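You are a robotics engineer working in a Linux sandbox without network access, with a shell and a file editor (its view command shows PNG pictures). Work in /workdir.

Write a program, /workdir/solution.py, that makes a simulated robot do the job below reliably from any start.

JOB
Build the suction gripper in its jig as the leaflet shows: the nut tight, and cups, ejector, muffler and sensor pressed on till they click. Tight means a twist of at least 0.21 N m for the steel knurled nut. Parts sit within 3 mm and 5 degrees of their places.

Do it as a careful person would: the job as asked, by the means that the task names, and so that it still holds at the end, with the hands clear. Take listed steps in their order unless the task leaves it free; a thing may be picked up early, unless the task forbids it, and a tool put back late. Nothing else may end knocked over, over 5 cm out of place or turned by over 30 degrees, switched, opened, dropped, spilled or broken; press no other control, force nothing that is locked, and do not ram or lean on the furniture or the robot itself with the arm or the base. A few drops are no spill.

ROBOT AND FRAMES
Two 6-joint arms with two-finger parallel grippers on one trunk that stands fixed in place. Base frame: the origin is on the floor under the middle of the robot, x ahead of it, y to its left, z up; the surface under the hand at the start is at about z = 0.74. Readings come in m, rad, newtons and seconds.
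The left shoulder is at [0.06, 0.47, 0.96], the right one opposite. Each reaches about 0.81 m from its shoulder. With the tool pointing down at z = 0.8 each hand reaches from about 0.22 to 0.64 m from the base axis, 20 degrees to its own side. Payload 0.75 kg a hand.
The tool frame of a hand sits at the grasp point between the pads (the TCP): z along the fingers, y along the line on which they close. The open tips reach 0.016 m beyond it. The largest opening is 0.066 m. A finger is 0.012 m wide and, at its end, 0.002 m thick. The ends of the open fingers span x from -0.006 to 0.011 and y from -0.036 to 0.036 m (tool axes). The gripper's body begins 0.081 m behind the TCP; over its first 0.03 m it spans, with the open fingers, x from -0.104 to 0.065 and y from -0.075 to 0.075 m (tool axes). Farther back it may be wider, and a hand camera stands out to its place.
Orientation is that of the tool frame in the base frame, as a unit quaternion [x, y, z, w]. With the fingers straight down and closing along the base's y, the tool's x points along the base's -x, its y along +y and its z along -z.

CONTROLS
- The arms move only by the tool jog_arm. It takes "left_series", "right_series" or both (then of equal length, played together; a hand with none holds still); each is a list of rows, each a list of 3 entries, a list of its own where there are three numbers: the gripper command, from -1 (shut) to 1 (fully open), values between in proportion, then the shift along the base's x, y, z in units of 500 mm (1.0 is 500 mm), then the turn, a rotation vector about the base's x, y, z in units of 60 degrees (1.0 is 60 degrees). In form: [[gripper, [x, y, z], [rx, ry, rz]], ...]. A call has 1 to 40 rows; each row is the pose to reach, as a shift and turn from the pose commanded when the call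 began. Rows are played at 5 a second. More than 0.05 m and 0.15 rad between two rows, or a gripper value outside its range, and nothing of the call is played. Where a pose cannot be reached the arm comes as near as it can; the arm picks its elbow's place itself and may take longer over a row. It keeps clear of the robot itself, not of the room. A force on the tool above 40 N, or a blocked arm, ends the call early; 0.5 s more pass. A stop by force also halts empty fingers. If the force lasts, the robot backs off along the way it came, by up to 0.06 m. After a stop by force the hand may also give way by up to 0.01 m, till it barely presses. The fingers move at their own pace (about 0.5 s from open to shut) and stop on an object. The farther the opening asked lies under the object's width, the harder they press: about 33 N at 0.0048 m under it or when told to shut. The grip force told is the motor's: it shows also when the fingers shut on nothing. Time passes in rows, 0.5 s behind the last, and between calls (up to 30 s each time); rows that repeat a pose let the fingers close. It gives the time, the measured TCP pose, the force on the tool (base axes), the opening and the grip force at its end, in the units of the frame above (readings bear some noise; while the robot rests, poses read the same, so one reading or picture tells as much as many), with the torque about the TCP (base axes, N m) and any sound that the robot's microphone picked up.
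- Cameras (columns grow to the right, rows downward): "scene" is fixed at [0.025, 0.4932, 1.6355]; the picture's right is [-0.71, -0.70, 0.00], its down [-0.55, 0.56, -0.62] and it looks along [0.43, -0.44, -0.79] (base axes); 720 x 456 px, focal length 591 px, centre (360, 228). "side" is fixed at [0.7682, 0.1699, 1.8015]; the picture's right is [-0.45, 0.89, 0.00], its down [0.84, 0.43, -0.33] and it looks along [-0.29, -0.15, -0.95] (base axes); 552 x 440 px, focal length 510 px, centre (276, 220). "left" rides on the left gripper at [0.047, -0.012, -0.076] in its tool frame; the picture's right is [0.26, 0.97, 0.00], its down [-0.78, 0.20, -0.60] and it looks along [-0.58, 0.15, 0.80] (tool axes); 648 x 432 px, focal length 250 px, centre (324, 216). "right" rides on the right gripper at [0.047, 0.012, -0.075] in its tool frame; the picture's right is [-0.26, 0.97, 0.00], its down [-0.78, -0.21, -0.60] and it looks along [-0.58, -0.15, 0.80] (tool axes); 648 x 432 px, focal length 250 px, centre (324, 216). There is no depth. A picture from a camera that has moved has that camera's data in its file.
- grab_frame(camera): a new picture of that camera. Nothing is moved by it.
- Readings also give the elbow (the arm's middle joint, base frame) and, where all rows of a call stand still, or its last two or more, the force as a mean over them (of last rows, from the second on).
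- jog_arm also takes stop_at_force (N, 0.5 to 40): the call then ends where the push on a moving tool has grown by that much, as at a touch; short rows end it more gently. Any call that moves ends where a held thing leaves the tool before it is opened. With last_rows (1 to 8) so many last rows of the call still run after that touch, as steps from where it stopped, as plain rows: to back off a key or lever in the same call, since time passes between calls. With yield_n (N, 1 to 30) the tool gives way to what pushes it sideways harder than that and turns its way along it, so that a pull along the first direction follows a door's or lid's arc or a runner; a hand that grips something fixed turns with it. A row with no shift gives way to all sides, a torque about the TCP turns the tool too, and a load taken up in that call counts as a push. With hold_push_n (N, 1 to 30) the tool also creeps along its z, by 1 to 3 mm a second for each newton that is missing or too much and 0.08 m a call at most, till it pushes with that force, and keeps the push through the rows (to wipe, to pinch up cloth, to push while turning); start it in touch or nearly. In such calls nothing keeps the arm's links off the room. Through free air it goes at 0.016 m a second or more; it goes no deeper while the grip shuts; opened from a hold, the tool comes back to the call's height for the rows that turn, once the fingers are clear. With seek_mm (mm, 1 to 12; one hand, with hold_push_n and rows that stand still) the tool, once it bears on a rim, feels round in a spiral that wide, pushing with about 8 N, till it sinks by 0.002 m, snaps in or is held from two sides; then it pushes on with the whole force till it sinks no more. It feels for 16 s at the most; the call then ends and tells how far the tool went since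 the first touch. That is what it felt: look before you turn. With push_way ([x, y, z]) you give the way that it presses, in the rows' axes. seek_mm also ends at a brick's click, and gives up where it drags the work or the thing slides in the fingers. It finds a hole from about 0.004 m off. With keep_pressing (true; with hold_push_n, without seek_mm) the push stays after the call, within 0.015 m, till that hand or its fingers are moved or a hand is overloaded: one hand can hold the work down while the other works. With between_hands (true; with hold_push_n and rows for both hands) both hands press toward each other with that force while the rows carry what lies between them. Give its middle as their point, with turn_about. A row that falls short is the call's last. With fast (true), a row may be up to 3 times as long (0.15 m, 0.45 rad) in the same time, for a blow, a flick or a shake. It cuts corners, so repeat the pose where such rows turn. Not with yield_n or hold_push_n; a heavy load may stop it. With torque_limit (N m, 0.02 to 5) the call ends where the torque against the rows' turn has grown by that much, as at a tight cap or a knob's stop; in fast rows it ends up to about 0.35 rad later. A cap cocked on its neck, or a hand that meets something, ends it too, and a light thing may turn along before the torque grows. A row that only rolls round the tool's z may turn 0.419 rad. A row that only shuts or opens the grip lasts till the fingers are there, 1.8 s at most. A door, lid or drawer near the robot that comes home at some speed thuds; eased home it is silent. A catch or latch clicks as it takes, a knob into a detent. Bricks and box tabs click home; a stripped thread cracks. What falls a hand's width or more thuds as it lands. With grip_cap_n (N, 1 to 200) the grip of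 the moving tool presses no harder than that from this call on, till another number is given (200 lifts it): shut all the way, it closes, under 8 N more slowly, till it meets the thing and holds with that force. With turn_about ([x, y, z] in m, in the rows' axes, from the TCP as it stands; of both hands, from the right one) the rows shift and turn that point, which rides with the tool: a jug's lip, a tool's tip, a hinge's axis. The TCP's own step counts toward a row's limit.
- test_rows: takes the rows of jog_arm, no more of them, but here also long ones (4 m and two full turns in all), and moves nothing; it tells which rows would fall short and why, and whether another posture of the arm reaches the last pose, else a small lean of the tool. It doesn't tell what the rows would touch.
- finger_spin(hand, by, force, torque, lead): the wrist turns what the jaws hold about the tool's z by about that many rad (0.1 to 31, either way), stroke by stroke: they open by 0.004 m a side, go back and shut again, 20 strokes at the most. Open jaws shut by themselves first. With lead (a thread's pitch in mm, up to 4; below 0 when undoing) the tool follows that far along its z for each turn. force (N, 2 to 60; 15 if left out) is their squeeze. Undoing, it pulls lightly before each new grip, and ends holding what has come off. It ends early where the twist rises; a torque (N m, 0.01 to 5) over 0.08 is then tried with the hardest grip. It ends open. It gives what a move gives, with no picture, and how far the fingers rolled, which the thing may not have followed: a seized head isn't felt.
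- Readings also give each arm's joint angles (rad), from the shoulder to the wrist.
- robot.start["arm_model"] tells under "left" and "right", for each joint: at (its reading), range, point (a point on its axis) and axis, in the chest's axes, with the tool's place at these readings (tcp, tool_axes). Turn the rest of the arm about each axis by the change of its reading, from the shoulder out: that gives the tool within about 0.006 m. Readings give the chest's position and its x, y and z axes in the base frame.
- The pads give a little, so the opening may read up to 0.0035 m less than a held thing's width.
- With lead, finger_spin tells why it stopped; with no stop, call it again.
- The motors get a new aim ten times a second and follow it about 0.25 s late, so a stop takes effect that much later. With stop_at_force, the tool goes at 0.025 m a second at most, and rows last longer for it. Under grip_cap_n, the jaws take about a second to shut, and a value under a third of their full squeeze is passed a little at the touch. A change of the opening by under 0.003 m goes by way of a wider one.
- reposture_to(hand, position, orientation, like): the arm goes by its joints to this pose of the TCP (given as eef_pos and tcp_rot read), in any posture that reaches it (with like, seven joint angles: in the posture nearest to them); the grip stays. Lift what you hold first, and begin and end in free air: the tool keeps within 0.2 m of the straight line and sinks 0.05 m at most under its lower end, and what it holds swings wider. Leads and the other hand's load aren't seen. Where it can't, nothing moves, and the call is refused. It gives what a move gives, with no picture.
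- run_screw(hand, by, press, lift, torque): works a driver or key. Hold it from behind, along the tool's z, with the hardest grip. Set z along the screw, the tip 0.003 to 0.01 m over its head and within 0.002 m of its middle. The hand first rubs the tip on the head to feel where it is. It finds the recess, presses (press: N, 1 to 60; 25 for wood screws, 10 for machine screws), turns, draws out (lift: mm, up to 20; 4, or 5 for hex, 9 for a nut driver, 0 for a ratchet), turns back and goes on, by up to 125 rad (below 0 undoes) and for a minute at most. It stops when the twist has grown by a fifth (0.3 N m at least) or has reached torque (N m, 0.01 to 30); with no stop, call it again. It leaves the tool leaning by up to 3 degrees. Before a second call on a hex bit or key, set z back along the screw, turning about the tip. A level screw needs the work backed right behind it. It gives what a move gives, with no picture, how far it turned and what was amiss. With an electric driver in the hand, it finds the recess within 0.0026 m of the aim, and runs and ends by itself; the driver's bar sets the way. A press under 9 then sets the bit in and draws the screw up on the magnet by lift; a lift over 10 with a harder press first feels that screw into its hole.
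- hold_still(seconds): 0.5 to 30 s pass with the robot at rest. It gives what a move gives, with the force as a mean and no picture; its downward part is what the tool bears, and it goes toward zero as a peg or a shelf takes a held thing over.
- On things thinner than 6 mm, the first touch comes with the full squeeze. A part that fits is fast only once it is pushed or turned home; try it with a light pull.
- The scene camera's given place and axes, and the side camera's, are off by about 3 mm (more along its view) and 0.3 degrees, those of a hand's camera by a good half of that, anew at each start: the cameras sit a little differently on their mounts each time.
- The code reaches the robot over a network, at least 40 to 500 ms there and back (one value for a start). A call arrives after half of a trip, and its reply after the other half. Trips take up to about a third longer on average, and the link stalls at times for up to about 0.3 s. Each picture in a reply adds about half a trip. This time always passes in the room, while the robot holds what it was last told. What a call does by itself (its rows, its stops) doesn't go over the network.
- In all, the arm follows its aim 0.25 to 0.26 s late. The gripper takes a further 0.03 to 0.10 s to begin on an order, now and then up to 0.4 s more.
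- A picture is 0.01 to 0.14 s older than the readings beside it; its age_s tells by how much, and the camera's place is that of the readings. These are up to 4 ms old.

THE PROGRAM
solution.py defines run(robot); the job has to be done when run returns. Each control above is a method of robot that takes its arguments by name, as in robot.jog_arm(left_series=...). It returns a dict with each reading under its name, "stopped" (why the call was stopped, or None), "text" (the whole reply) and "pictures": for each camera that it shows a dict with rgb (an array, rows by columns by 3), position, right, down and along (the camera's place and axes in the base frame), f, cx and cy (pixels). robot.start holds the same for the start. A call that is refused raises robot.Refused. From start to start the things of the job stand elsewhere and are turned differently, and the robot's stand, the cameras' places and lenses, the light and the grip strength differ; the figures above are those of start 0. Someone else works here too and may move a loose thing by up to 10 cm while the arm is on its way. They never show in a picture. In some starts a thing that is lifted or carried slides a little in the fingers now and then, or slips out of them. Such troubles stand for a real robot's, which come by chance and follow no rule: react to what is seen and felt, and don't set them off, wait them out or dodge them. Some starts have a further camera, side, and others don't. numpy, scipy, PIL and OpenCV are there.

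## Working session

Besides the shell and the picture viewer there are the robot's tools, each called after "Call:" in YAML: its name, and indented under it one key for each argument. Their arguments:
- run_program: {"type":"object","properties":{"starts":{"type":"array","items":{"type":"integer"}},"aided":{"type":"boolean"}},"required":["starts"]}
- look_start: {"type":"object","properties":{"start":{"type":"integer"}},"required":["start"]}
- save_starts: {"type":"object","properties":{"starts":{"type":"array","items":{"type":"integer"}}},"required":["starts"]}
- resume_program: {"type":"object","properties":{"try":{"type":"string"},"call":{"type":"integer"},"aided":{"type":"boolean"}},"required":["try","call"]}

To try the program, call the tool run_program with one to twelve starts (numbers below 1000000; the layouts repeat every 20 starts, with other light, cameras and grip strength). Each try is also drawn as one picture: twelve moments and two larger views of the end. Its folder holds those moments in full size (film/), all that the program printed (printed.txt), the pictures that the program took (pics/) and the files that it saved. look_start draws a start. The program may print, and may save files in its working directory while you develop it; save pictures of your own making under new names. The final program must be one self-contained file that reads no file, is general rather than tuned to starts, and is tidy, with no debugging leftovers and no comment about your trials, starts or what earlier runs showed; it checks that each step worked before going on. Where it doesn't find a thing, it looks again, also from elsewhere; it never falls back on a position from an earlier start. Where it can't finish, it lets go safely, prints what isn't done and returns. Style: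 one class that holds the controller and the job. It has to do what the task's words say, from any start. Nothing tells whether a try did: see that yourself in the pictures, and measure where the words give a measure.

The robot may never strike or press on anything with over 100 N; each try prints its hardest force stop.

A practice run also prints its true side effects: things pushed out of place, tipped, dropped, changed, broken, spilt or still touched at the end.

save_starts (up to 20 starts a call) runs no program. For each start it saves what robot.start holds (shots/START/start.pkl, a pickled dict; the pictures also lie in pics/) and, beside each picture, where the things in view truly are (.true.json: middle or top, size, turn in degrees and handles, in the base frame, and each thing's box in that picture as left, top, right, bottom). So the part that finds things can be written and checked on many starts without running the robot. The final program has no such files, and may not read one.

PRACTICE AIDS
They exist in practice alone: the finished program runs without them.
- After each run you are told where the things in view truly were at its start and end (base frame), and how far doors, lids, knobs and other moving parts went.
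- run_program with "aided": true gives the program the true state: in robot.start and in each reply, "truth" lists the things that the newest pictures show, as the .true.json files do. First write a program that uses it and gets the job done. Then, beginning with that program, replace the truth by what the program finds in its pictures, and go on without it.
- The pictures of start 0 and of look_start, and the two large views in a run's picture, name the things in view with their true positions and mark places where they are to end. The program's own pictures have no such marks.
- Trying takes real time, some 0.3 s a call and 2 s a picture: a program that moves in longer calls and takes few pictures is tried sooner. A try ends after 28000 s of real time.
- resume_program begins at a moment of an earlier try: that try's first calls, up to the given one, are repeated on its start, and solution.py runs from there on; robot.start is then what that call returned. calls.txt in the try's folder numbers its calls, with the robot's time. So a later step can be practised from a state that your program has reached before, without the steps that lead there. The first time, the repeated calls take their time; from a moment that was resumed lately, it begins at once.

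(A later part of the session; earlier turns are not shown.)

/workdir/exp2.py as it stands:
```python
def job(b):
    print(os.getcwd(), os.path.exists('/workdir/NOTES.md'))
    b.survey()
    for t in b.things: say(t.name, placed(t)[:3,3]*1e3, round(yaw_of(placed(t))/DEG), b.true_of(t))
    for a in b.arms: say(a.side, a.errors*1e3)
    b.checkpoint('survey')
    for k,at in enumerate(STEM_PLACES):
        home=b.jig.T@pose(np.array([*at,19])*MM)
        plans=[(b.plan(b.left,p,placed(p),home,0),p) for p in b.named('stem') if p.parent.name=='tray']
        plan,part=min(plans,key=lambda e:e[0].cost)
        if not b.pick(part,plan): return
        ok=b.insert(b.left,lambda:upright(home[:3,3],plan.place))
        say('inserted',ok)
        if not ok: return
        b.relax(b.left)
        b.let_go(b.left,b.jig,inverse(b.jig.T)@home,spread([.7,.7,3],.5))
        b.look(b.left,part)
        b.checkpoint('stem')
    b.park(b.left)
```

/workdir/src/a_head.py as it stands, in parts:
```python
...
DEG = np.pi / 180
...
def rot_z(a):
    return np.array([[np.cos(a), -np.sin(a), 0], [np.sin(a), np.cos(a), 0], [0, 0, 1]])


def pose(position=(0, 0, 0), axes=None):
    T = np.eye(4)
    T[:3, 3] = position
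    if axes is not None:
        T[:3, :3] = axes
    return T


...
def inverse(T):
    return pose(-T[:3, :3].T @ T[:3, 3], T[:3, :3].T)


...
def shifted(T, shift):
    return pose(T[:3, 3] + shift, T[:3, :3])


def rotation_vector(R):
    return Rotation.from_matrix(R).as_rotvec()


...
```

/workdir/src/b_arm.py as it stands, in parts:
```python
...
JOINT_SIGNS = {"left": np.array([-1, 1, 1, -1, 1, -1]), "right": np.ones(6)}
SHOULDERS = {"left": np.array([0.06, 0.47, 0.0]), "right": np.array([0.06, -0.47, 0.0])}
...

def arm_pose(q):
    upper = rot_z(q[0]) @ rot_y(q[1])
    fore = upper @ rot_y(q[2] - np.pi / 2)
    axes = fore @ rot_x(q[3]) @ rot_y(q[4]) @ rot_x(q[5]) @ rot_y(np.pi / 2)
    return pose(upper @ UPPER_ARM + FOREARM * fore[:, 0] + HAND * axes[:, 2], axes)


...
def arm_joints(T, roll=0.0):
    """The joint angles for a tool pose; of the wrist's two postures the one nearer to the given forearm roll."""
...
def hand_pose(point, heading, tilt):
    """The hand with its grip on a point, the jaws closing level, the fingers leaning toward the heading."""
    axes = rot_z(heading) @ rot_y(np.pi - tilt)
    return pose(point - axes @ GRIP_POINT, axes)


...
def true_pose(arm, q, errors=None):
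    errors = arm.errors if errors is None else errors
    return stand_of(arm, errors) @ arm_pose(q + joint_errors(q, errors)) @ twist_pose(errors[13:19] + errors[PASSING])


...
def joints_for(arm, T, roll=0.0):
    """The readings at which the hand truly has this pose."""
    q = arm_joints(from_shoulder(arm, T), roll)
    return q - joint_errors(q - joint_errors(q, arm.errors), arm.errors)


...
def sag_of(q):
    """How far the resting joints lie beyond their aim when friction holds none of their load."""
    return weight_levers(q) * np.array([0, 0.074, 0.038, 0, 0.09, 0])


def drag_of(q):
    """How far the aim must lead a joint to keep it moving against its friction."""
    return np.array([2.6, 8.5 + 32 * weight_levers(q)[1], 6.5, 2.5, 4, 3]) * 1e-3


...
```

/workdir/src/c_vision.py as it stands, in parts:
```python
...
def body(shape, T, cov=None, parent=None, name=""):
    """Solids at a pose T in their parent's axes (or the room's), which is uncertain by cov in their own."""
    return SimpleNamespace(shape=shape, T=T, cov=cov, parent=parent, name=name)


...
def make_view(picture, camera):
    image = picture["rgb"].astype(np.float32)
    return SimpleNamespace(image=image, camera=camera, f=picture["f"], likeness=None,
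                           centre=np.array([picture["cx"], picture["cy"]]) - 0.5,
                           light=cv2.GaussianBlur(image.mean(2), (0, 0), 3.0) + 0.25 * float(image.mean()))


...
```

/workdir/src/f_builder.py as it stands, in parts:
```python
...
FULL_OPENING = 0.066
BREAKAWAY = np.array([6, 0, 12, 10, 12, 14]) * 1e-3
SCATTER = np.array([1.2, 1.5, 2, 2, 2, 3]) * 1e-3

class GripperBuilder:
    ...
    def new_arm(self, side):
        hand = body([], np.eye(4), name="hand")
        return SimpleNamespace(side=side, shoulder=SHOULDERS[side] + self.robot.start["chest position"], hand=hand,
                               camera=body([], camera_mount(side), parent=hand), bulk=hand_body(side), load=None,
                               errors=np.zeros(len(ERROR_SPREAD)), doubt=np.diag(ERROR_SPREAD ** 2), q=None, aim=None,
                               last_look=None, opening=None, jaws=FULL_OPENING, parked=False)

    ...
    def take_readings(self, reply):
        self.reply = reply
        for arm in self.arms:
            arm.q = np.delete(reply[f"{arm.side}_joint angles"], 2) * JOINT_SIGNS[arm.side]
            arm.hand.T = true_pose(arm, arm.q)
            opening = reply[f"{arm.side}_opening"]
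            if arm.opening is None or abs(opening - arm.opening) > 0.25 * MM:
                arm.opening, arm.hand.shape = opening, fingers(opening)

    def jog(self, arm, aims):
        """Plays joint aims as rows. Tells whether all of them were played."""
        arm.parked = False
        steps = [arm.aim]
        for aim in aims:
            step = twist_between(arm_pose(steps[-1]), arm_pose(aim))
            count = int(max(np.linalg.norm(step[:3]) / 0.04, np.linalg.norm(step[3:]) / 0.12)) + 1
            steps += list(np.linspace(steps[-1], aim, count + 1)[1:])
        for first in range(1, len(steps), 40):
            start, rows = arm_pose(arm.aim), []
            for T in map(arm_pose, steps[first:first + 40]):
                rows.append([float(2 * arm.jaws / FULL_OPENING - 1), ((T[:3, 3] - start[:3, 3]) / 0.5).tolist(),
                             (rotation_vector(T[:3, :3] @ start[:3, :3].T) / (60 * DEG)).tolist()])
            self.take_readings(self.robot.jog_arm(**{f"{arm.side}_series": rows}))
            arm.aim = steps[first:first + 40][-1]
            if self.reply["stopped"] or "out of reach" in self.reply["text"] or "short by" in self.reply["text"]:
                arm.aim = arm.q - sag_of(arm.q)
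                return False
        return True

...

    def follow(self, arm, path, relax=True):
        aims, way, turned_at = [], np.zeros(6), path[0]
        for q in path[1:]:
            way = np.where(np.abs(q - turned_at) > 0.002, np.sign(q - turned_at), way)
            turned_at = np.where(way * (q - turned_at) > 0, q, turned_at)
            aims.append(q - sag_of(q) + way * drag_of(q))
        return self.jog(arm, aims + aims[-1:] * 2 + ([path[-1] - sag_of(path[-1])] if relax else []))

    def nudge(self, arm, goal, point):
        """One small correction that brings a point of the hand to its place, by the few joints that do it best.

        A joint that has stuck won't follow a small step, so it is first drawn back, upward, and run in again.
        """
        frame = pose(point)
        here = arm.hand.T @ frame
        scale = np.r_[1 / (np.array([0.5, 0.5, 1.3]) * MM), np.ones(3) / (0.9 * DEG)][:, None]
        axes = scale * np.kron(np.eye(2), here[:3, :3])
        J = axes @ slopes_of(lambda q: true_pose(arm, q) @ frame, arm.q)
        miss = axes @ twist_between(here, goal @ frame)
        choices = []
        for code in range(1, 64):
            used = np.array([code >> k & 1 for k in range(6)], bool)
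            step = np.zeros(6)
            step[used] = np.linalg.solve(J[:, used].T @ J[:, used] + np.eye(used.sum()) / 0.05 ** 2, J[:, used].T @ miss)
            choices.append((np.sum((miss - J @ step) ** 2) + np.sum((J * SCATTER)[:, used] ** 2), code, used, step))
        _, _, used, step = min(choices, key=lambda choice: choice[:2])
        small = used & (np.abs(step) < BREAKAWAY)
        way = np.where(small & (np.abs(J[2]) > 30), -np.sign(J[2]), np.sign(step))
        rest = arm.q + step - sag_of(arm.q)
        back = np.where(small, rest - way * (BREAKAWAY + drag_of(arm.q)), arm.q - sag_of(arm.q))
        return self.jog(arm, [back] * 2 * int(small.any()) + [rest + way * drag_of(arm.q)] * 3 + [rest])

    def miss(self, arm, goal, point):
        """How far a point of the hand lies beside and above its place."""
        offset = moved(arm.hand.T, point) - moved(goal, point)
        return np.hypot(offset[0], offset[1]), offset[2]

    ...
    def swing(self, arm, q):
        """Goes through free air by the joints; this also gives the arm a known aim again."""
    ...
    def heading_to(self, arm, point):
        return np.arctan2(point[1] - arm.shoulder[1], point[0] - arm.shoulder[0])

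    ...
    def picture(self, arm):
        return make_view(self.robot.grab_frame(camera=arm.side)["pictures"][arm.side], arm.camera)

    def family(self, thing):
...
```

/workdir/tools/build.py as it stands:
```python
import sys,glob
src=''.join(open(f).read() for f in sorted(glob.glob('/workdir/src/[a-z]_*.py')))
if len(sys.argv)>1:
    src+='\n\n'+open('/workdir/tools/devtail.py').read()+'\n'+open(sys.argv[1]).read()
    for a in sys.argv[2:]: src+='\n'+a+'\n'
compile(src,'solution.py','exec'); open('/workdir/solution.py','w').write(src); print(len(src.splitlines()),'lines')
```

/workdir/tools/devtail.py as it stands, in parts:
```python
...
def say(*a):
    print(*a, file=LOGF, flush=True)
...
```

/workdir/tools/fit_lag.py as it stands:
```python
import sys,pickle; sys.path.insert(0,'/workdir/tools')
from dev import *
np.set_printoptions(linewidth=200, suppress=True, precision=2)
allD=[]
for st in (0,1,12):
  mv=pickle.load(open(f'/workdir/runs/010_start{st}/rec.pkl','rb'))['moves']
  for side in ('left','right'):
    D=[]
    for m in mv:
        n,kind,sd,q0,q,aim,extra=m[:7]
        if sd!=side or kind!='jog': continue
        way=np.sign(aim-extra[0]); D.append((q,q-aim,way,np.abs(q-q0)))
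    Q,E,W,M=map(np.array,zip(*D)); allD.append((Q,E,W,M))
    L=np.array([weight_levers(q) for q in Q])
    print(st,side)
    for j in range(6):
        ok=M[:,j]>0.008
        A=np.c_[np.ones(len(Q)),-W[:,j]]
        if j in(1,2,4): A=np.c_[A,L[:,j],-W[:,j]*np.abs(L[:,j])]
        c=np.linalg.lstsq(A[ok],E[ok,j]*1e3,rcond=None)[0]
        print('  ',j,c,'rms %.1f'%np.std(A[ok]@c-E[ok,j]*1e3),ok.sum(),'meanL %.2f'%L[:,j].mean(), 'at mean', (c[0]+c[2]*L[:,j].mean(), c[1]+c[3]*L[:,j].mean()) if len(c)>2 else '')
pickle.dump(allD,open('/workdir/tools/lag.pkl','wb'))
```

```bash
cd /workdir && cut -c1-200 runs/011_start0/log.txt | grep -v "swing left"
```

```text
relax [ 0.  1. -0. -3.  2.  2.]  tcp [-0.32 -0.57 -0.26] rot [ 2.    2.74 -0.37] [-7.0, 4.6, -3.0] 2.5
zero [ 0.  1. -0. -3.  2.  2.]  tcp [-0.1  -0.52  0.04] rot [ 2.    2.74 -0.37] [-5.9, 5.0, -2.6] 3.5
zero [ 0.  1. -0.  2.  2.  0.]  tcp [0.04 0.11 0.24] rot [-1.51  2.74  1.2 ] [-2.5, 2.6, -2.2] 4.5
zero [ 0.  1. -2.  2.  2.  0.]  tcp [0.18 0.09 0.44] rot [-1.51  0.74  1.2 ] [-1.4, 2.2, -2.5] 5.5
zero [ 0.  1. -2.  2.  2.  0.]  tcp [0.32 0.08 0.64] rot [-1.51  0.74  1.2 ] [-1.0, 1.7, -1.0] 6.5
zero [ 0.  1. -2.  2.  2.  0.]  tcp [0.48 0.2  0.94] rot [-1.51  0.74  1.2 ] [-1.2, 0.9, -1.5] 7.5
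zero [ 0. -1. -2.  2.  2.  0.]  tcp [0.55 0.26 1.14] rot [-1.51 -1.26  1.19] [0.2, 1.8, -0.8] 8.4
zero [ 0. -1. -2.  2.  2.  0.]  tcp [0.62 0.19 1.24] rot [-1.51 -1.26  1.19] [-1.4, 1.1, -1.5] 9.4
zero [ 0. -1. -2.  2.  2.  0.]  tcp [0.76 0.17 1.44] rot [-1.51 -1.26  1.19] [-0.8, 1.4, -1.1] 10.4
zero [ 0. -1. -4.  2.  2.  0.]  tcp [0.62 0.19 1.44] rot [-1.51 -3.26  1.19] [-0.5, 1.0, -0.9] 11.4
zero [ 0. -1. -4.  2.  2.  0.]  tcp [0.68 0.11 1.54] rot [-1.51 -3.26  1.19] [0.5, 0.4, -1.4] 12.4
still [ 0. -1. -4.  2.  2.  0.]  tcp [0.76 0.17 1.74] rot [-1.51 -3.26  1.19] [-0.1, 0.1, -0.8] 14.0
still [ 0. -1. -4.  2.  2.  0.]  tcp [0.82 0.09 1.84] rot [-1.51 -3.26  1.19] [0.0, 0.5, -0.8] 15.6
still [ 0. -1. -4.  2.  2.  0.]  tcp [ 0.95 -0.06  2.24] rot [-1.51 -3.26  1.19] [0.9, 0.6, -1.0] 17.2
still [ 0. -1. -4.  2.  2.  0.]  tcp [ 0.95 -0.06  2.34] rot [-1.51 -3.26  1.19] [1.3, 0.3, -1.8] 18.8
still [ 0. -1. -4.  2.  2.  0.]  tcp [ 0.95 -0.06  2.44] rot [-1.51 -3.26  1.19] [0.7, 0.1, -0.9] 20.4
same [ 2. -3.  2. -0. -0.  3.]  tcp [-0.39  1.43  1.04] rot [-0.96 -1.26  0.96] [2.0, -3.5, 3.9] 23.0
same [-4.  4. -4. -0. -2. -2.]  tcp [ 1.07 -1.5  -0.56] rot [ 1.59 -2.26  1.39] [2.0, -3.5, 3.0] 25.6
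same [  2.   2. -12.  -2.   9.   2.]  tcp [1.85 0.41 2.24] rot [ 0.46 -1.26 -1.46] [3.4, -2.9, 2.5] 28.2
same [-2.  6. -9.  2.  9. -2.]  tcp [ 0.62 -1.09 -0.76] rot [-0.68  5.74  1.  ] [4.4, -3.0, 4.5] 31.0
same [  0.   2. -12.   3.  12.   2.]  tcp [1.15 0.48 2.44] rot [-2.23  1.74  3.89] [3.3, -3.1, 3.5] 33.6
same [ 2. -1. -0.  2.  7.  5.]  tcp [-0.93  1.63  0.44] rot [-2.34  5.75  4.38] [4.1, -3.7, 5.0] 36.2
same [-2.  2. -5.  5.  2. -7.]  tcp [ 1.21 -0.23  0.74] rot [-2.76 -1.27 -1.86] [2.3, -2.2, 4.1] 38.8
same [ 2. -1. -4. -3.  2.  7.]  tcp [0.71 1.03 1.64] rot [ 1.14 -3.27  2.82] [2.5, -2.9, 3.7] 41.4
slow [ 2. -1.  2. -3. -2.  9.]  tcp [0.12 0.81 0.44] rot [ 1.14 -1.27  4.81] [2.1, -2.7, 3.9] 46.4
slow [-2. -1. -0.  5. -2.  0.]  tcp [ 0.51 -0.16  1.44] rot [-2.76 -3.26  5.15] [1.6, -2.5, 3.0] 51.4
slow [ 0.  2. -0. -2. -2.  3.]  tcp [ 0.21 -0.27 -0.96] rot [ 1.29 -0.26  1.34] [0.2, -1.6, 2.6] 56.4
slow [-2. -3.  7.  3. -4.  0.]  tcp [-0.62 -0.04  0.44] rot [-1.35 -0.26  3.73] [1.7, -1.7, 3.8] 61.4
slow [ 2. -5.  7. -0. -5.  9.]  tcp [-0.24  0.78  0.74] rot [-0.97 -3.26  6.96] [2.3, -2.3, 4.0] 66.4
slow [ 0. -3. -0.  3.  2.  2.]  tcp [0.13 0.31 1.24] rot [-2.21 -1.26  3.91] [0.8, -1.5, 3.4] 71.4
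slow [ 0.  1. -0.  5.  2.  2.]  tcp [-0.43  1.01 -0.56] rot [-3.61  2.74  5.34] [0.2, -0.3, 2.6] 76.4
slow [ 0.  1. -4. -2.  2.  0.]  tcp [0.77 0.31 0.64] rot [ 1.3  -1.26 -1.66] [2.1, -1.8, 2.8] 81.4
swing [ 0. -1. -4. -3. -0. -3.]  tcp [ 1.38 -0.61  1.94] rot [ 2.   -5.26 -5.37] [2.5, -2.8, 4.2] 83.7
swing [-2.  1. -5.  2.  2. -3.]  tcp [ 1.4  -0.47  2.04] rot [-0.66 -2.26  0.01] [2.3, -3.3, 3.6] 86.0
swing [-2. -1. -0.  5. -7. -7.]  tcp [ 1.68 -0.5   1.64] rot [-2.72 -8.27 -1.84] [3.7, -3.0, 4.2] 88.2
swing [-2. -3. -0.  2. -4. -5.]  tcp [ 0.98 -0.42  1.94] rot [-0.64 -7.26 -1.99] [3.6, -2.9, 3.4] 90.5
swing [-2. -1. -2.  2. -4. -2.]  tcp [ 1.35 -0.25  2.24] rot [-0.65 -7.26  1.01] [2.6, -3.4, 3.2] 92.8
swing [ 0.  1. -5. -0. -0.  3.]  tcp [ 1.57 -0.2   1.74] rot [-0.11 -4.26  2.77] [2.7, -2.7, 3.4] 95.1
one [  0.   4. -14.   2.   3.  -2.]  tcp [3.43 0.52 2.24] rot [-1.51 -7.26 -0.81] [2.9, -3.3, 3.3] 97.5
one [-5. -1. -7. -0.  3. -5.]  tcp [ 1.66 -2.7   2.94] rot [ 2.03 -5.26 -0.7 ] [2.4, -3.2, 3.4] 99.9
one [ 0. -1. -5. -2. -2.  2.]  tcp [ 1.99 -0.25  2.84] rot [ 1.29 -8.26  0.34] [3.2, -2.2, 3.0] 102.3
one [-2. -3. -2. -0. -2.  0.]  tcp [ 0.88 -0.63  2.24] rot [ 0.74 -7.26  1.58] [2.6, -3.4, 3.6] 104.7
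one [ 0.  1. -4. -2. -2.  3.]  tcp [ 1.6  -0.56  2.14] rot [ 1.28 -5.26  1.34] [3.3, -2.8, 3.5] 107.1
one [-5. -3. -4.  7.  7. -3.]  tcp [ 0.2  -1.69  2.74] rot [-2.93 -0.28  6.27] [1.1, -1.9, 3.9] 109.6
one [ 0. -5.  7.  3. -2.  2.]  tcp [-1.46  0.7   0.34] rot [-2.2  -0.26  3.92] [-1.9, 1.3, 2.6] 112.2
one [ -5.   1. -12.   5.   9.  -9.]  tcp [ 2.08 -2.75  3.24] rot [-1.51 -2.28 -1.16] [1.2, -2.2, 2.8] 114.6
wrist ramp [-5.  2. -9.  7.  9. -9.]  tcp [ 1.   -2.2   1.34] rot [-2.94  1.71  0.26] [3.1, -3.5, 3.3] 115.4
wrist ramp [-4.  2. -2.  7.  9. -5.]  tcp [-0.9  -0.65 -1.26] rot [-3.37  8.72  3.38] [5.0, -4.8, 4.9] 116.2
wrist ramp [-2.  2. -2.  5.  9. -3.]  tcp [-1.08 -0.41 -1.66] rot [-2.8   8.73  2.14] [3.9, -4.1, 3.3] 117.0
wrist ramp [-2.  4.  2.  5.  9. -3.]  tcp [-2.04 -0.02 -2.96] rot [-2.8  14.73  2.15] [3.9, -5.0, 3.4] 117.8
wrist ramp [-2.  4.  2.  3.  9. -3.]  tcp [-2.19 -0.15 -3.26] rot [-1.4  14.74  0.73] [-2.6, 1.8, 2.9] 118.6
wrist ramp [-2.  4.  2.  3.  9. -3.]  tcp [-2.33 -0.13 -3.46] rot [-1.4  14.74  0.73] [-1.5, 1.0, 2.1] 119.4
wrist ramp [-2.  4.  2.  3.  9. -3.]  tcp [-2.47 -0.12 -3.66] rot [-1.4  14.74  0.73] [-0.1, -0.7, 3.5] 120.2
wrist ramp [-2.  4.  5.  3.  9. -3.]  tcp [-3.4  -0.09 -5.16] rot [-1.4  17.74  0.73] [1.1, -1.4, 1.8] 121.0
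wrist ramp [-2.  4.  5.  3. 12. -3.]  tcp [-3.97 -0.17 -5.46] rot [-1.41 20.74  0.73] [-3.5, 3.0, 1.0] 121.8
wrist ramp [ 0.  4.  5. -0. 19.  0.]  tcp [-5.29  0.19 -6.06] rot [-0.1  27.74 -0.23] [-5.1, 2.9, 0.4] 122.6
wrist ramp [ 0.  4.  5. -0. 19.  0.]  tcp [-5.49  0.28 -6.16] rot [-0.1  27.74 -0.23] [0.2, 0.3, 2.0] 123.4
wrist ramp [ 0.  4.  7. -0. 19.  0.]  tcp [-5.63  0.3  -6.36] rot [-0.1  29.74 -0.23] [0.5, -0.2, 2.8] 124.2
wrist ramp [ 0.  4.  5. -0. 28.  0.]  tcp [-7.    0.09 -7.06] rot [-0.1  36.74 -0.23] [-11.6, 6.5, -0.5] 125.0
wrist ramp [ 0.  6.  5. -0. 28.  0.]  tcp [-7.    0.09 -7.06] rot [-0.1  38.74 -0.23] [-4.3, 3.6, 1.6] 125.8
wrist ramp [ 0.  6.  5. -0. 28.  0.]  tcp [-7.07  0.17 -7.16] rot [-0.1  38.74 -0.23] [2.6, -3.2, 2.7] 126.6
wrist ramp [ 0.  6.  7. -0. 28.  0.]  tcp [-7.21  0.18 -7.46] rot [-0.1  40.74 -0.23] [3.3, -2.6, 3.2] 127.4
end 77 cpu 1
```

```bash
cd /workdir && cat > exp3.py <<'E'
def job(b):
    a=b.left
    p=np.array([.52,.1,.87]); T=hand_pose(p,b.heading_to(a,p),25*DEG); q=joints_for(a,T)
    b.swing(a,q)
    T0=arm_pose(q)
    def get():
        R=Rotation.from_quat(b.reply['left_tcp_rot']).as_matrix()
        return np.r_[rot_z(-q[0])@(np.array(b.reply['left_eef_pos'])-a.shoulder-T0[:3,3])*1e3,rotation_vector(T0[:3,:3].T@R)*1e3]
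    d=np.array([.012,.02,.02,.025,.025,.025]); c=q-sag_of(q); e=c+drag_of(q); back=c-d-drag_of(q)
    def test(tag,f,n=10):
        X=[]
        for k in range(n): f(); X.append(get())
        X=np.array(X); say(tag,'mean',X.mean(0),'sd',X.std(0,ddof=1)); say(X[:,:3].T)
    for n in (1,2,4,8,16,32):
        test(f'rows {n}',lambda: b.jog(a,[back]*3+list(np.linspace(e-d,e,n+1))+[e]*2))
    test('hold long',lambda: b.jog(a,[back]*3+list(np.linspace(e-d,e,3))+[e]*14))
    test('fast+tiny',lambda: b.jog(a,[back]*3+list(np.linspace(e-d,e-.1*d,3))+list(np.linspace(e-.1*d,e,8))+[e]*2))
    test('fast+wiggle',lambda: b.jog(a,[back]*3+list(np.linspace(e-d,e,3))+[e-.05*d,e]*4+[e]*2))
    def sw(): b.jog(a,[back]*3); b.swing(a,q)
    test('swing',sw)
    r=b.robot.grab_frame(camera='left')['pictures']['left']; say({k:v for k,v in r.items() if k!='rgb'}); say(b.reply['text'])
E
python3 tools/build.py exp3.py
```

```text
1424 lines
```

Call:
run_program:
  starts: [0]
  aided: true

```text
start 0: the program ran to its end; ended at 399 s after 112 calls; force stops 0; side effects: none; picture: runs/012_start0/film.png
truly, at the start (base frame, m): round tool flange middle [0.415, -0.173, 0.767], turned -69.0 degrees; orange gripper frame middle [0.606, -0.197, 0.761], turned -93.0 degrees; steel cup stem middle [0.594, 0.439, 0.779], turned -90.0 degrees; red spring sleeve middle [0.534, 0.439, 0.758], turned -90.0 degrees; steel cup stem middle [0.595, 0.384, 0.779], turned -90.0 degrees; red spring sleeve middle [0.535, 0.384, 0.758], turned -90.0 degrees; steel cup stem middle [0.595, 0.329, 0.779], turned -90.0 degrees; red spring sleeve middle [0.535, 0.329, 0.758], turned -90.0 degrees; steel cup stem middle [0.596, 0.274, 0.779], turned -90.0 degrees; red spring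 sleeve middle [0.536, 0.274, 0.758], turned -90.0 degrees; blue suction cup middle [0.474, 0.438, 0.764], turned -90.0 degrees; blue suction cup middle [0.475, 0.383, 0.764], turned -90.0 degrees; blue suction cup middle [0.475, 0.328, 0.764], turned -90.0 degrees; blue suction cup middle [0.476, 0.273, 0.764], turned -90.0 degrees; steel knurled nut middle [0.403, -0.247, 0.747], turned -90.0 degrees; black vacuum ejector middle [0.464, -0.295, 0.752], turned -112.0 degrees
truly, at the end (base frame, m): round tool flange middle [0.415, -0.173, 0.767], turned -69.0 degrees; orange gripper frame middle [0.606, -0.197, 0.761], turned -93.0 degrees; steel cup stem middle [0.594, 0.439, 0.779], turned -90.0 degrees; red spring sleeve middle [0.534, 0.439, 0.758], turned -90.0 degrees; steel cup stem middle [0.595, 0.384, 0.779], turned -90.0 degrees; red spring sleeve middle [0.535, 0.384, 0.758], turned -90.0 degrees; steel cup stem middle [0.595, 0.329, 0.779], turned -90.0 degrees; red spring sleeve middle [0.535, 0.329, 0.758], turned -90.0 degrees; steel cup stem middle [0.596, 0.274, 0.779], turned -90.0 degrees; red spring sleeve middle [0.536, 0.274, 0.758], turned -90.0 degrees; blue suction cup middle [0.474, 0.438, 0.764], turned -90.0 degrees; blue suction cup middle [0.475, 0.383, 0.764], turned -90.0 degrees; blue suction cup middle [0.475, 0.328, 0.764], turned -90.0 degrees; blue suction cup middle [0.476, 0.273, 0.764], turned -90.0 degrees; steel knurled nut middle [0.403, -0.247, 0.747], turned -90.0 degrees; black vacuum ejector middle [0.464, -0.295, 0.752], turned -112.0 degrees
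calls 112
```

```bash
cd /workdir && cut -c1-400 runs/012_start0/log.txt | grep -v "swing left"
```

```text
rows 1 mean [ 0.93  0.05  0.59  0.76 -3.41 -2.03] sd [0.66 1.01 0.76 1.88 1.66 2.06]
[[ 1.3   1.71  0.8   0.2   1.61 -0.21  1.29  1.12  0.18  1.3 ]
 [ 0.61  0.42  1.87  0.23 -1.84 -0.22 -0.17 -1.08  0.73 -0.03]
 [-0.06 -0.26 -0.56  0.54  1.34  1.44  1.44  0.74  1.24  0.04]]
rows 2 mean [ 0.81  0.59  0.73 -0.54 -3.57  0.33] sd [0.55 0.85 1.04 1.42 2.38 3.05]
[[ 1.32  0.11  0.96  1.5   1.29  1.05  0.63  0.85 -0.26  0.64]
 [ 1.39  1.45 -0.56  1.16 -0.17  0.92  0.97  1.01  0.64 -0.95]
 [ 0.24 -0.86  0.84  1.64  1.44  2.44  1.14  1.14 -0.36 -0.36]]
rows 4 mean [-0.29  0.58 -0.13 -0.81  0.13  2.06] sd [0.64 0.68 0.74 1.5  4.34 3.14]
[[-0.4   0.52 -0.43  0.27 -0.74  0.16 -1.41 -0.68  0.52 -0.74]
 [ 1.29 -0.02  1.01  0.29  1.4   0.59 -0.16  1.32  0.62 -0.52]
 [-0.36 -0.06 -0.06  0.14 -0.16  0.74  0.24 -2.06  0.14  0.14]]
rows 8 mean [-0.3   0.05 -0.24 -1.29  0.54  1.  ] sd [0.49 0.51 1.16 1.92 3.22 2.21]
[[ 0.1  -0.41 -0.58 -0.29 -0.56  0.34 -1.19  0.27 -0.76  0.07]
 [ 0.03 -0.77 -0.39  0.36  0.53  0.22 -0.11 -0.35 -0.02  1.03]
 [-0.16 -0.06 -1.76 -0.46  0.44  0.54 -2.46  1.54  0.44 -0.46]]
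rows 16 mean [-0.3   0.44 -0.8  -2.91  1.57  2.12] sd [0.62 0.22 0.63 2.   3.   1.97]
[[-0.16 -0.2  -1.04 -0.62  0.02  0.18  0.4  -0.15 -1.62  0.16]
 [ 0.2   0.56  0.65  0.6   0.61  0.09  0.14  0.34  0.57  0.59]
 [-0.46 -0.96 -1.16 -1.26 -0.36 -0.16 -0.46  0.04 -2.06 -1.16]]
rows 32 mean [-1.37  0.64 -1.42 -1.62  3.82  1.32] sd [0.61 0.47 0.83 1.84 3.33 2.19]
[[-0.99 -1.3  -0.26 -2.26 -1.4  -1.62 -2.17 -0.8  -1.15 -1.73]
 [ 0.43  0.18  0.64  0.57 -0.02  1.21  1.41  0.2   0.95  0.87]
 [-1.36 -1.06 -0.66 -2.26 -1.06 -0.46 -3.26 -0.96 -1.76 -1.36]]
hold long mean [-0.01  0.39 -1.05 -0.8  -0.07 -0.54] sd [0.45 0.63 1.11 1.38 3.26 2.3 ]
[[ 0.24 -0.55 -0.1   0.55 -0.15 -0.04 -0.12  0.32 -0.82  0.58]
 [ 0.65 -0.11 -0.52  1.54  0.34  0.68 -0.02  0.08  0.06  1.19]
 [-1.26 -0.56 -1.86 -2.06 -0.66  0.14 -0.16 -0.86 -3.36  0.14]]
fast+tiny mean [-1.03  0.46 -1.26 -1.86  2.31  0.66] sd [0.59 0.57 0.59 2.23 2.4  2.13]
[[ 0.21 -1.12 -0.91 -1.56 -1.02 -1.05 -0.34 -1.76 -1.43 -1.34]
 [ 0.37  1.23 -0.15  1.13  0.15  0.51  0.57 -0.05 -0.3   1.18]
 [-0.06 -0.96 -0.76 -1.86 -1.36 -1.26 -0.96 -1.86 -1.96 -1.56]]
fast+wiggle mean [-0.47  0.62 -0.97 -0.82  1.52  0.7 ] sd [0.67 0.38 0.91 1.12 2.41 1.42]
[[-0.73 -0.63 -0.35 -0.52 -0.35  0.16 -1.38 -1.62  0.49  0.2 ]
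 [ 0.9   1.1   0.43  0.81  0.43  1.23  0.12  0.57  0.34  0.23]
 [-0.16 -0.66 -0.86 -0.66 -1.36 -1.46 -2.96 -1.56  0.24 -0.26]]
swing mean [ 1.26 -0.35  1.86  1.14 -5.92 -0.1 ] sd [0.23 0.35 0.26 1.81 1.91 3.13]
[[ 1.49  1.52  1.41  1.24  1.12  1.31  1.1   0.84  1.48  1.04]
 [-0.26  0.02 -0.33  0.05 -0.44 -0.67  0.06 -1.05 -0.4  -0.5 ]
 [ 2.14  1.54  2.14  1.94  2.14  1.44  1.84  1.64  2.04  1.74]]
{'position': array([0.45, 0.14, 0.93]), 'right': array([ 0.43,  0.9 , -0.11]), 'down': array([ 0.47, -0.12,  0.87]), 'along': array([ 0.77, -0.42, -0.48]), 'f': 250.3, 'cx': 324.0, 'cy': 216.0, 'age_s': 0.036}
clock: 398.3
left_eef_pos: [0.5197, 0.0996, 0.8834]
left_tcp_rot: [0.324, 0.92, -0.073, 0.208]
left_force: [3.0, -3.4, 3.8]
left_moment: [-0.21, -0.16, 0.02]
left_opening: 0.066
left_grasp_force: 0.0
left_joint angles: [0.679, 0.625, 0.0, 1.304, -0.003, 0.77, 0.003]
left_elbow: [0.2364, 0.3308, 1.1676]
right_eef_pos: [0.2845, -0.057, 1.0761]
right_tcp_rot: [-0.001, 1.0, -0.003, -0.002]
right_force: [0.3, 1.0, 0.3]
right_moment: [0.0, 0.01, -0.02]
right_opening: 0.0659
right_grasp_force: 0.2
right_joint angles: [1.072, 0.429, 0.0, 0.913, 0.002, 1.806, 1.07]
right_elbow: [0.1459, -0.3164, 1.2048]
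chest position: [0.0, -0.0001, 0.96]
chest axes: [[1.0, 0.0, 0.0], [0.0, 1.0, 0.0], [0.0, 0.0, 1.0]]
end 112 cpu 2
```

```bash
cd /workdir
python3 - <<'E'
p='src/f_builder.py'; s=open(p).read()
s=s.replace('''            arm.q = np.delete(reply[f"{arm.side}_joint angles"], 2) * JOINT_SIGNS[arm.side]
            arm.hand.T = true_pose(arm, arm.q)
''','''            roll = reply[f"{arm.side}_joint angles"][4] * JOINT_SIGNS[arm.side][3]
            self.note_pose(arm, read_pose(reply, arm.side), roll)
''')
s=s.replace('''    def jog(self, arm, aims):''','''    def note_pose(self, arm, T, roll):
        arm.q = arm_joints(shifted(T, -arm.shoulder), roll)
        arm.hand.T = true_pose(arm, arm.q)

    def jog(self, arm, aims):''')
s=s.replace('''        hand = body([], np.eye(4), name="hand")
        return SimpleNamespace(side=side, shoulder=SHOULDERS[side] + self.robot.start["chest position"], hand=hand,
''','''        hand, start = body([], np.eye(4), name="hand"), self.robot.start
        return SimpleNamespace(side=side, shoulder=SHOULDERS[side] + start["chest position"], hand=hand,
                               told_mount=inverse(read_pose(start, side)) @ told_pose(start["pictures"][side]),
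''')
s=s.replace('''        return make_view(self.robot.grab_frame(camera=arm.side)["pictures"][arm.side], arm.camera)
''','''        picture = self.robot.grab_frame(camera=arm.side)["pictures"][arm.side]
        self.note_pose(arm, told_pose(picture) @ inverse(arm.told_mount), arm.q[3])
        return make_view(picture, arm.camera)
''')
a=s.index('        """One small correction'); b=s.index('        frame = pose(point)')
s=s[:a]+'        """One small correction that brings a point of the hand to its place, by the few joints that do it best."""\n'+s[b:]
a=s.index('        small = used & (np.abs(step)'); b=s.index('    def miss(')
s=s[:a]+'''        return self.follow(arm, [arm.q, arm.q + step / 2, arm.q + step])

'''+s[b:]
s=s.replace("choices.append((np.sum((miss - J @ step) ** 2) + np.sum((J * SCATTER)[:, used] ** 2), code, used, step))\n        _, _, used, step = min(choices, key=lambda choice: choice[:2])",
"choices.append((np.sum((miss - J @ step) ** 2) + np.sum((J * SCATTER)[:, used] ** 2), step))\n        step = min(choices, key=lambda choice: choice[0])[1]")
a=s.index('    def follow('); b=s.index('    def nudge(')
s=s[:a]+'''    def follow(self, arm, path, relax=True):
        aims, way, turned_at = [], np.zeros(6), path[0]
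        for q, ahead in zip(path, path[1:] + path[-1:]):
            way = np.where(np.abs(ahead - turned_at) > 0.0005, np.sign(ahead - turned_at), way)
            turned_at = np.where(way * (ahead - turned_at) > 0, ahead, turned_at)
            aims.append(q - sag_of(q) + way * drag_of(q))
        rest = path[-1] - sag_of(path[-1])
        ending = [aims[-1], (aims[-1] + rest) / 2, rest] if relax else aims[-1:]
        return self.jog(arm, [(arm.aim + aims[0]) / 2] + aims + ending)

'''+s[b:]
s=s.replace("BREAKAWAY = np.array([6, 0, 12, 10, 12, 14]) * 1e-3\n","")
s=s.replace("SCATTER = np.array([1.2, 1.5, 2, 2, 2, 3]) * 1e-3","SCATTER = np.array([0.6, 1.8, 1.2, 1.5, 1.5, 2]) * 1e-3")
open(p,'w').write(s)
p='src/b_arm.py'; s=open(p).read()
s=s.replace('''def arm_pose(q):''','''def read_pose(reply, side):
    return pose(reply[f"{side}_eef_pos"], Rotation.from_quat(reply[f"{side}_tcp_rot"]).as_matrix())


def told_pose(picture):
    """A camera's pose as it goes by the readings."""
    axes = np.array([picture["right"], picture["down"], picture["along"]]).T
    return pose(picture["position"], Rotation.from_matrix(axes).as_matrix())


def arm_pose(q):''')
open(p,'w').write(s)
E
python3 - <<'E'
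import pickle,numpy as np
s=pickle.load(open('/workdir/shots/3/start.pkl','rb'))
print({k:(v.tolist() if hasattr(v,'tolist') else v) for k,v in s['pictures']['left'].items() if k!='rgb'}, s['left_tcp_rot'], s['left_eef_pos'])
E
python3 tools/build.py exp2.py
```

```text
{'position': [0.2727, 0.1398, 1.0952], 'right': [-0.2532, 0.9673, 0.0133], 'down': [0.7809, 0.1962, 0.5931], 'along': [0.5712, 0.1605, -0.805], 'f': 250.3, 'cx': 324.0, 'cy': 216.0, 'age_s': 0.027} [0.001, 1.0, 0.005, -0.004] [0.3191, 0.1532, 1.0201]
1433 lines
```

Call:
run_program:
  starts: [0]
  aided: true

```text
start 0: the program ran to its end; ended at 232 s after 153 calls; force stops 0; side effects: none; picture: runs/013_start0/film.png
truly, at the start (base frame, m): round tool flange middle [0.415, -0.173, 0.767], turned -69.0 degrees; orange gripper frame middle [0.606, -0.197, 0.761], turned -93.0 degrees; steel cup stem middle [0.594, 0.439, 0.779], turned -90.0 degrees; red spring sleeve middle [0.534, 0.439, 0.758], turned -90.0 degrees; steel cup stem middle [0.595, 0.384, 0.779], turned -90.0 degrees; red spring sleeve middle [0.535, 0.384, 0.758], turned -90.0 degrees; steel cup stem middle [0.595, 0.329, 0.779], turned -90.0 degrees; red spring sleeve middle [0.535, 0.329, 0.758], turned -90.0 degrees; steel cup stem middle [0.596, 0.274, 0.779], turned -90.0 degrees; red spring sleeve middle [0.536, 0.274, 0.758], turned -90.0 degrees; blue suction cup middle [0.474, 0.438, 0.764], turned -90.0 degrees; blue suction cup middle [0.475, 0.383, 0.764], turned -90.0 degrees; blue suction cup middle [0.475, 0.328, 0.764], turned -90.0 degrees; blue suction cup middle [0.476, 0.273, 0.764], turned -90.0 degrees; steel knurled nut middle [0.403, -0.247, 0.747], turned -90.0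 degrees; black vacuum ejector middle [0.464, -0.295, 0.752], turned -112.0 degrees
truly, at the end (base frame, m): round tool flange middle [0.415, -0.173, 0.767], turned -69.0 degrees; orange gripper frame middle [0.606, -0.197, 0.761], turned -93.0 degrees; steel cup stem middle [0.583, 0.12, 0.793], turned -120.0 degrees; red spring sleeve middle [0.534, 0.44, 0.758], turned -90.0 degrees; steel cup stem middle [0.487, 0.12, 0.793], turned -120.0 degrees; red spring sleeve middle [0.534, 0.385, 0.758], turned -90.0 degrees; steel cup stem middle [0.504, -0.06, 0.793], turned -109.0 degrees; red spring sleeve middle [0.534, 0.329, 0.758], turned -90.0 degrees; steel cup stem middle [0.566, -0.06, 0.793], turned -174.0 degrees; red spring sleeve middle [0.535, 0.274, 0.758], turned -90.0 degrees; blue suction cup middle [0.474, 0.439, 0.764], turned -90.0 degrees; blue suction cup middle [0.474, 0.384, 0.764], turned -90.0 degrees; blue suction cup middle [0.474, 0.329, 0.764], turned -90.0 degrees; blue suction cup middle [0.475, 0.274, 0.764], turned -90.0 degrees; steel knurled nut middle [0.403, -0.247, 0.747], turned -90.0 degrees; black vacuum ejector middle [0.464, -0.295, 0.752], turned -112.0 degrees
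/workdir/runs/013_start0 True
calls 153
```

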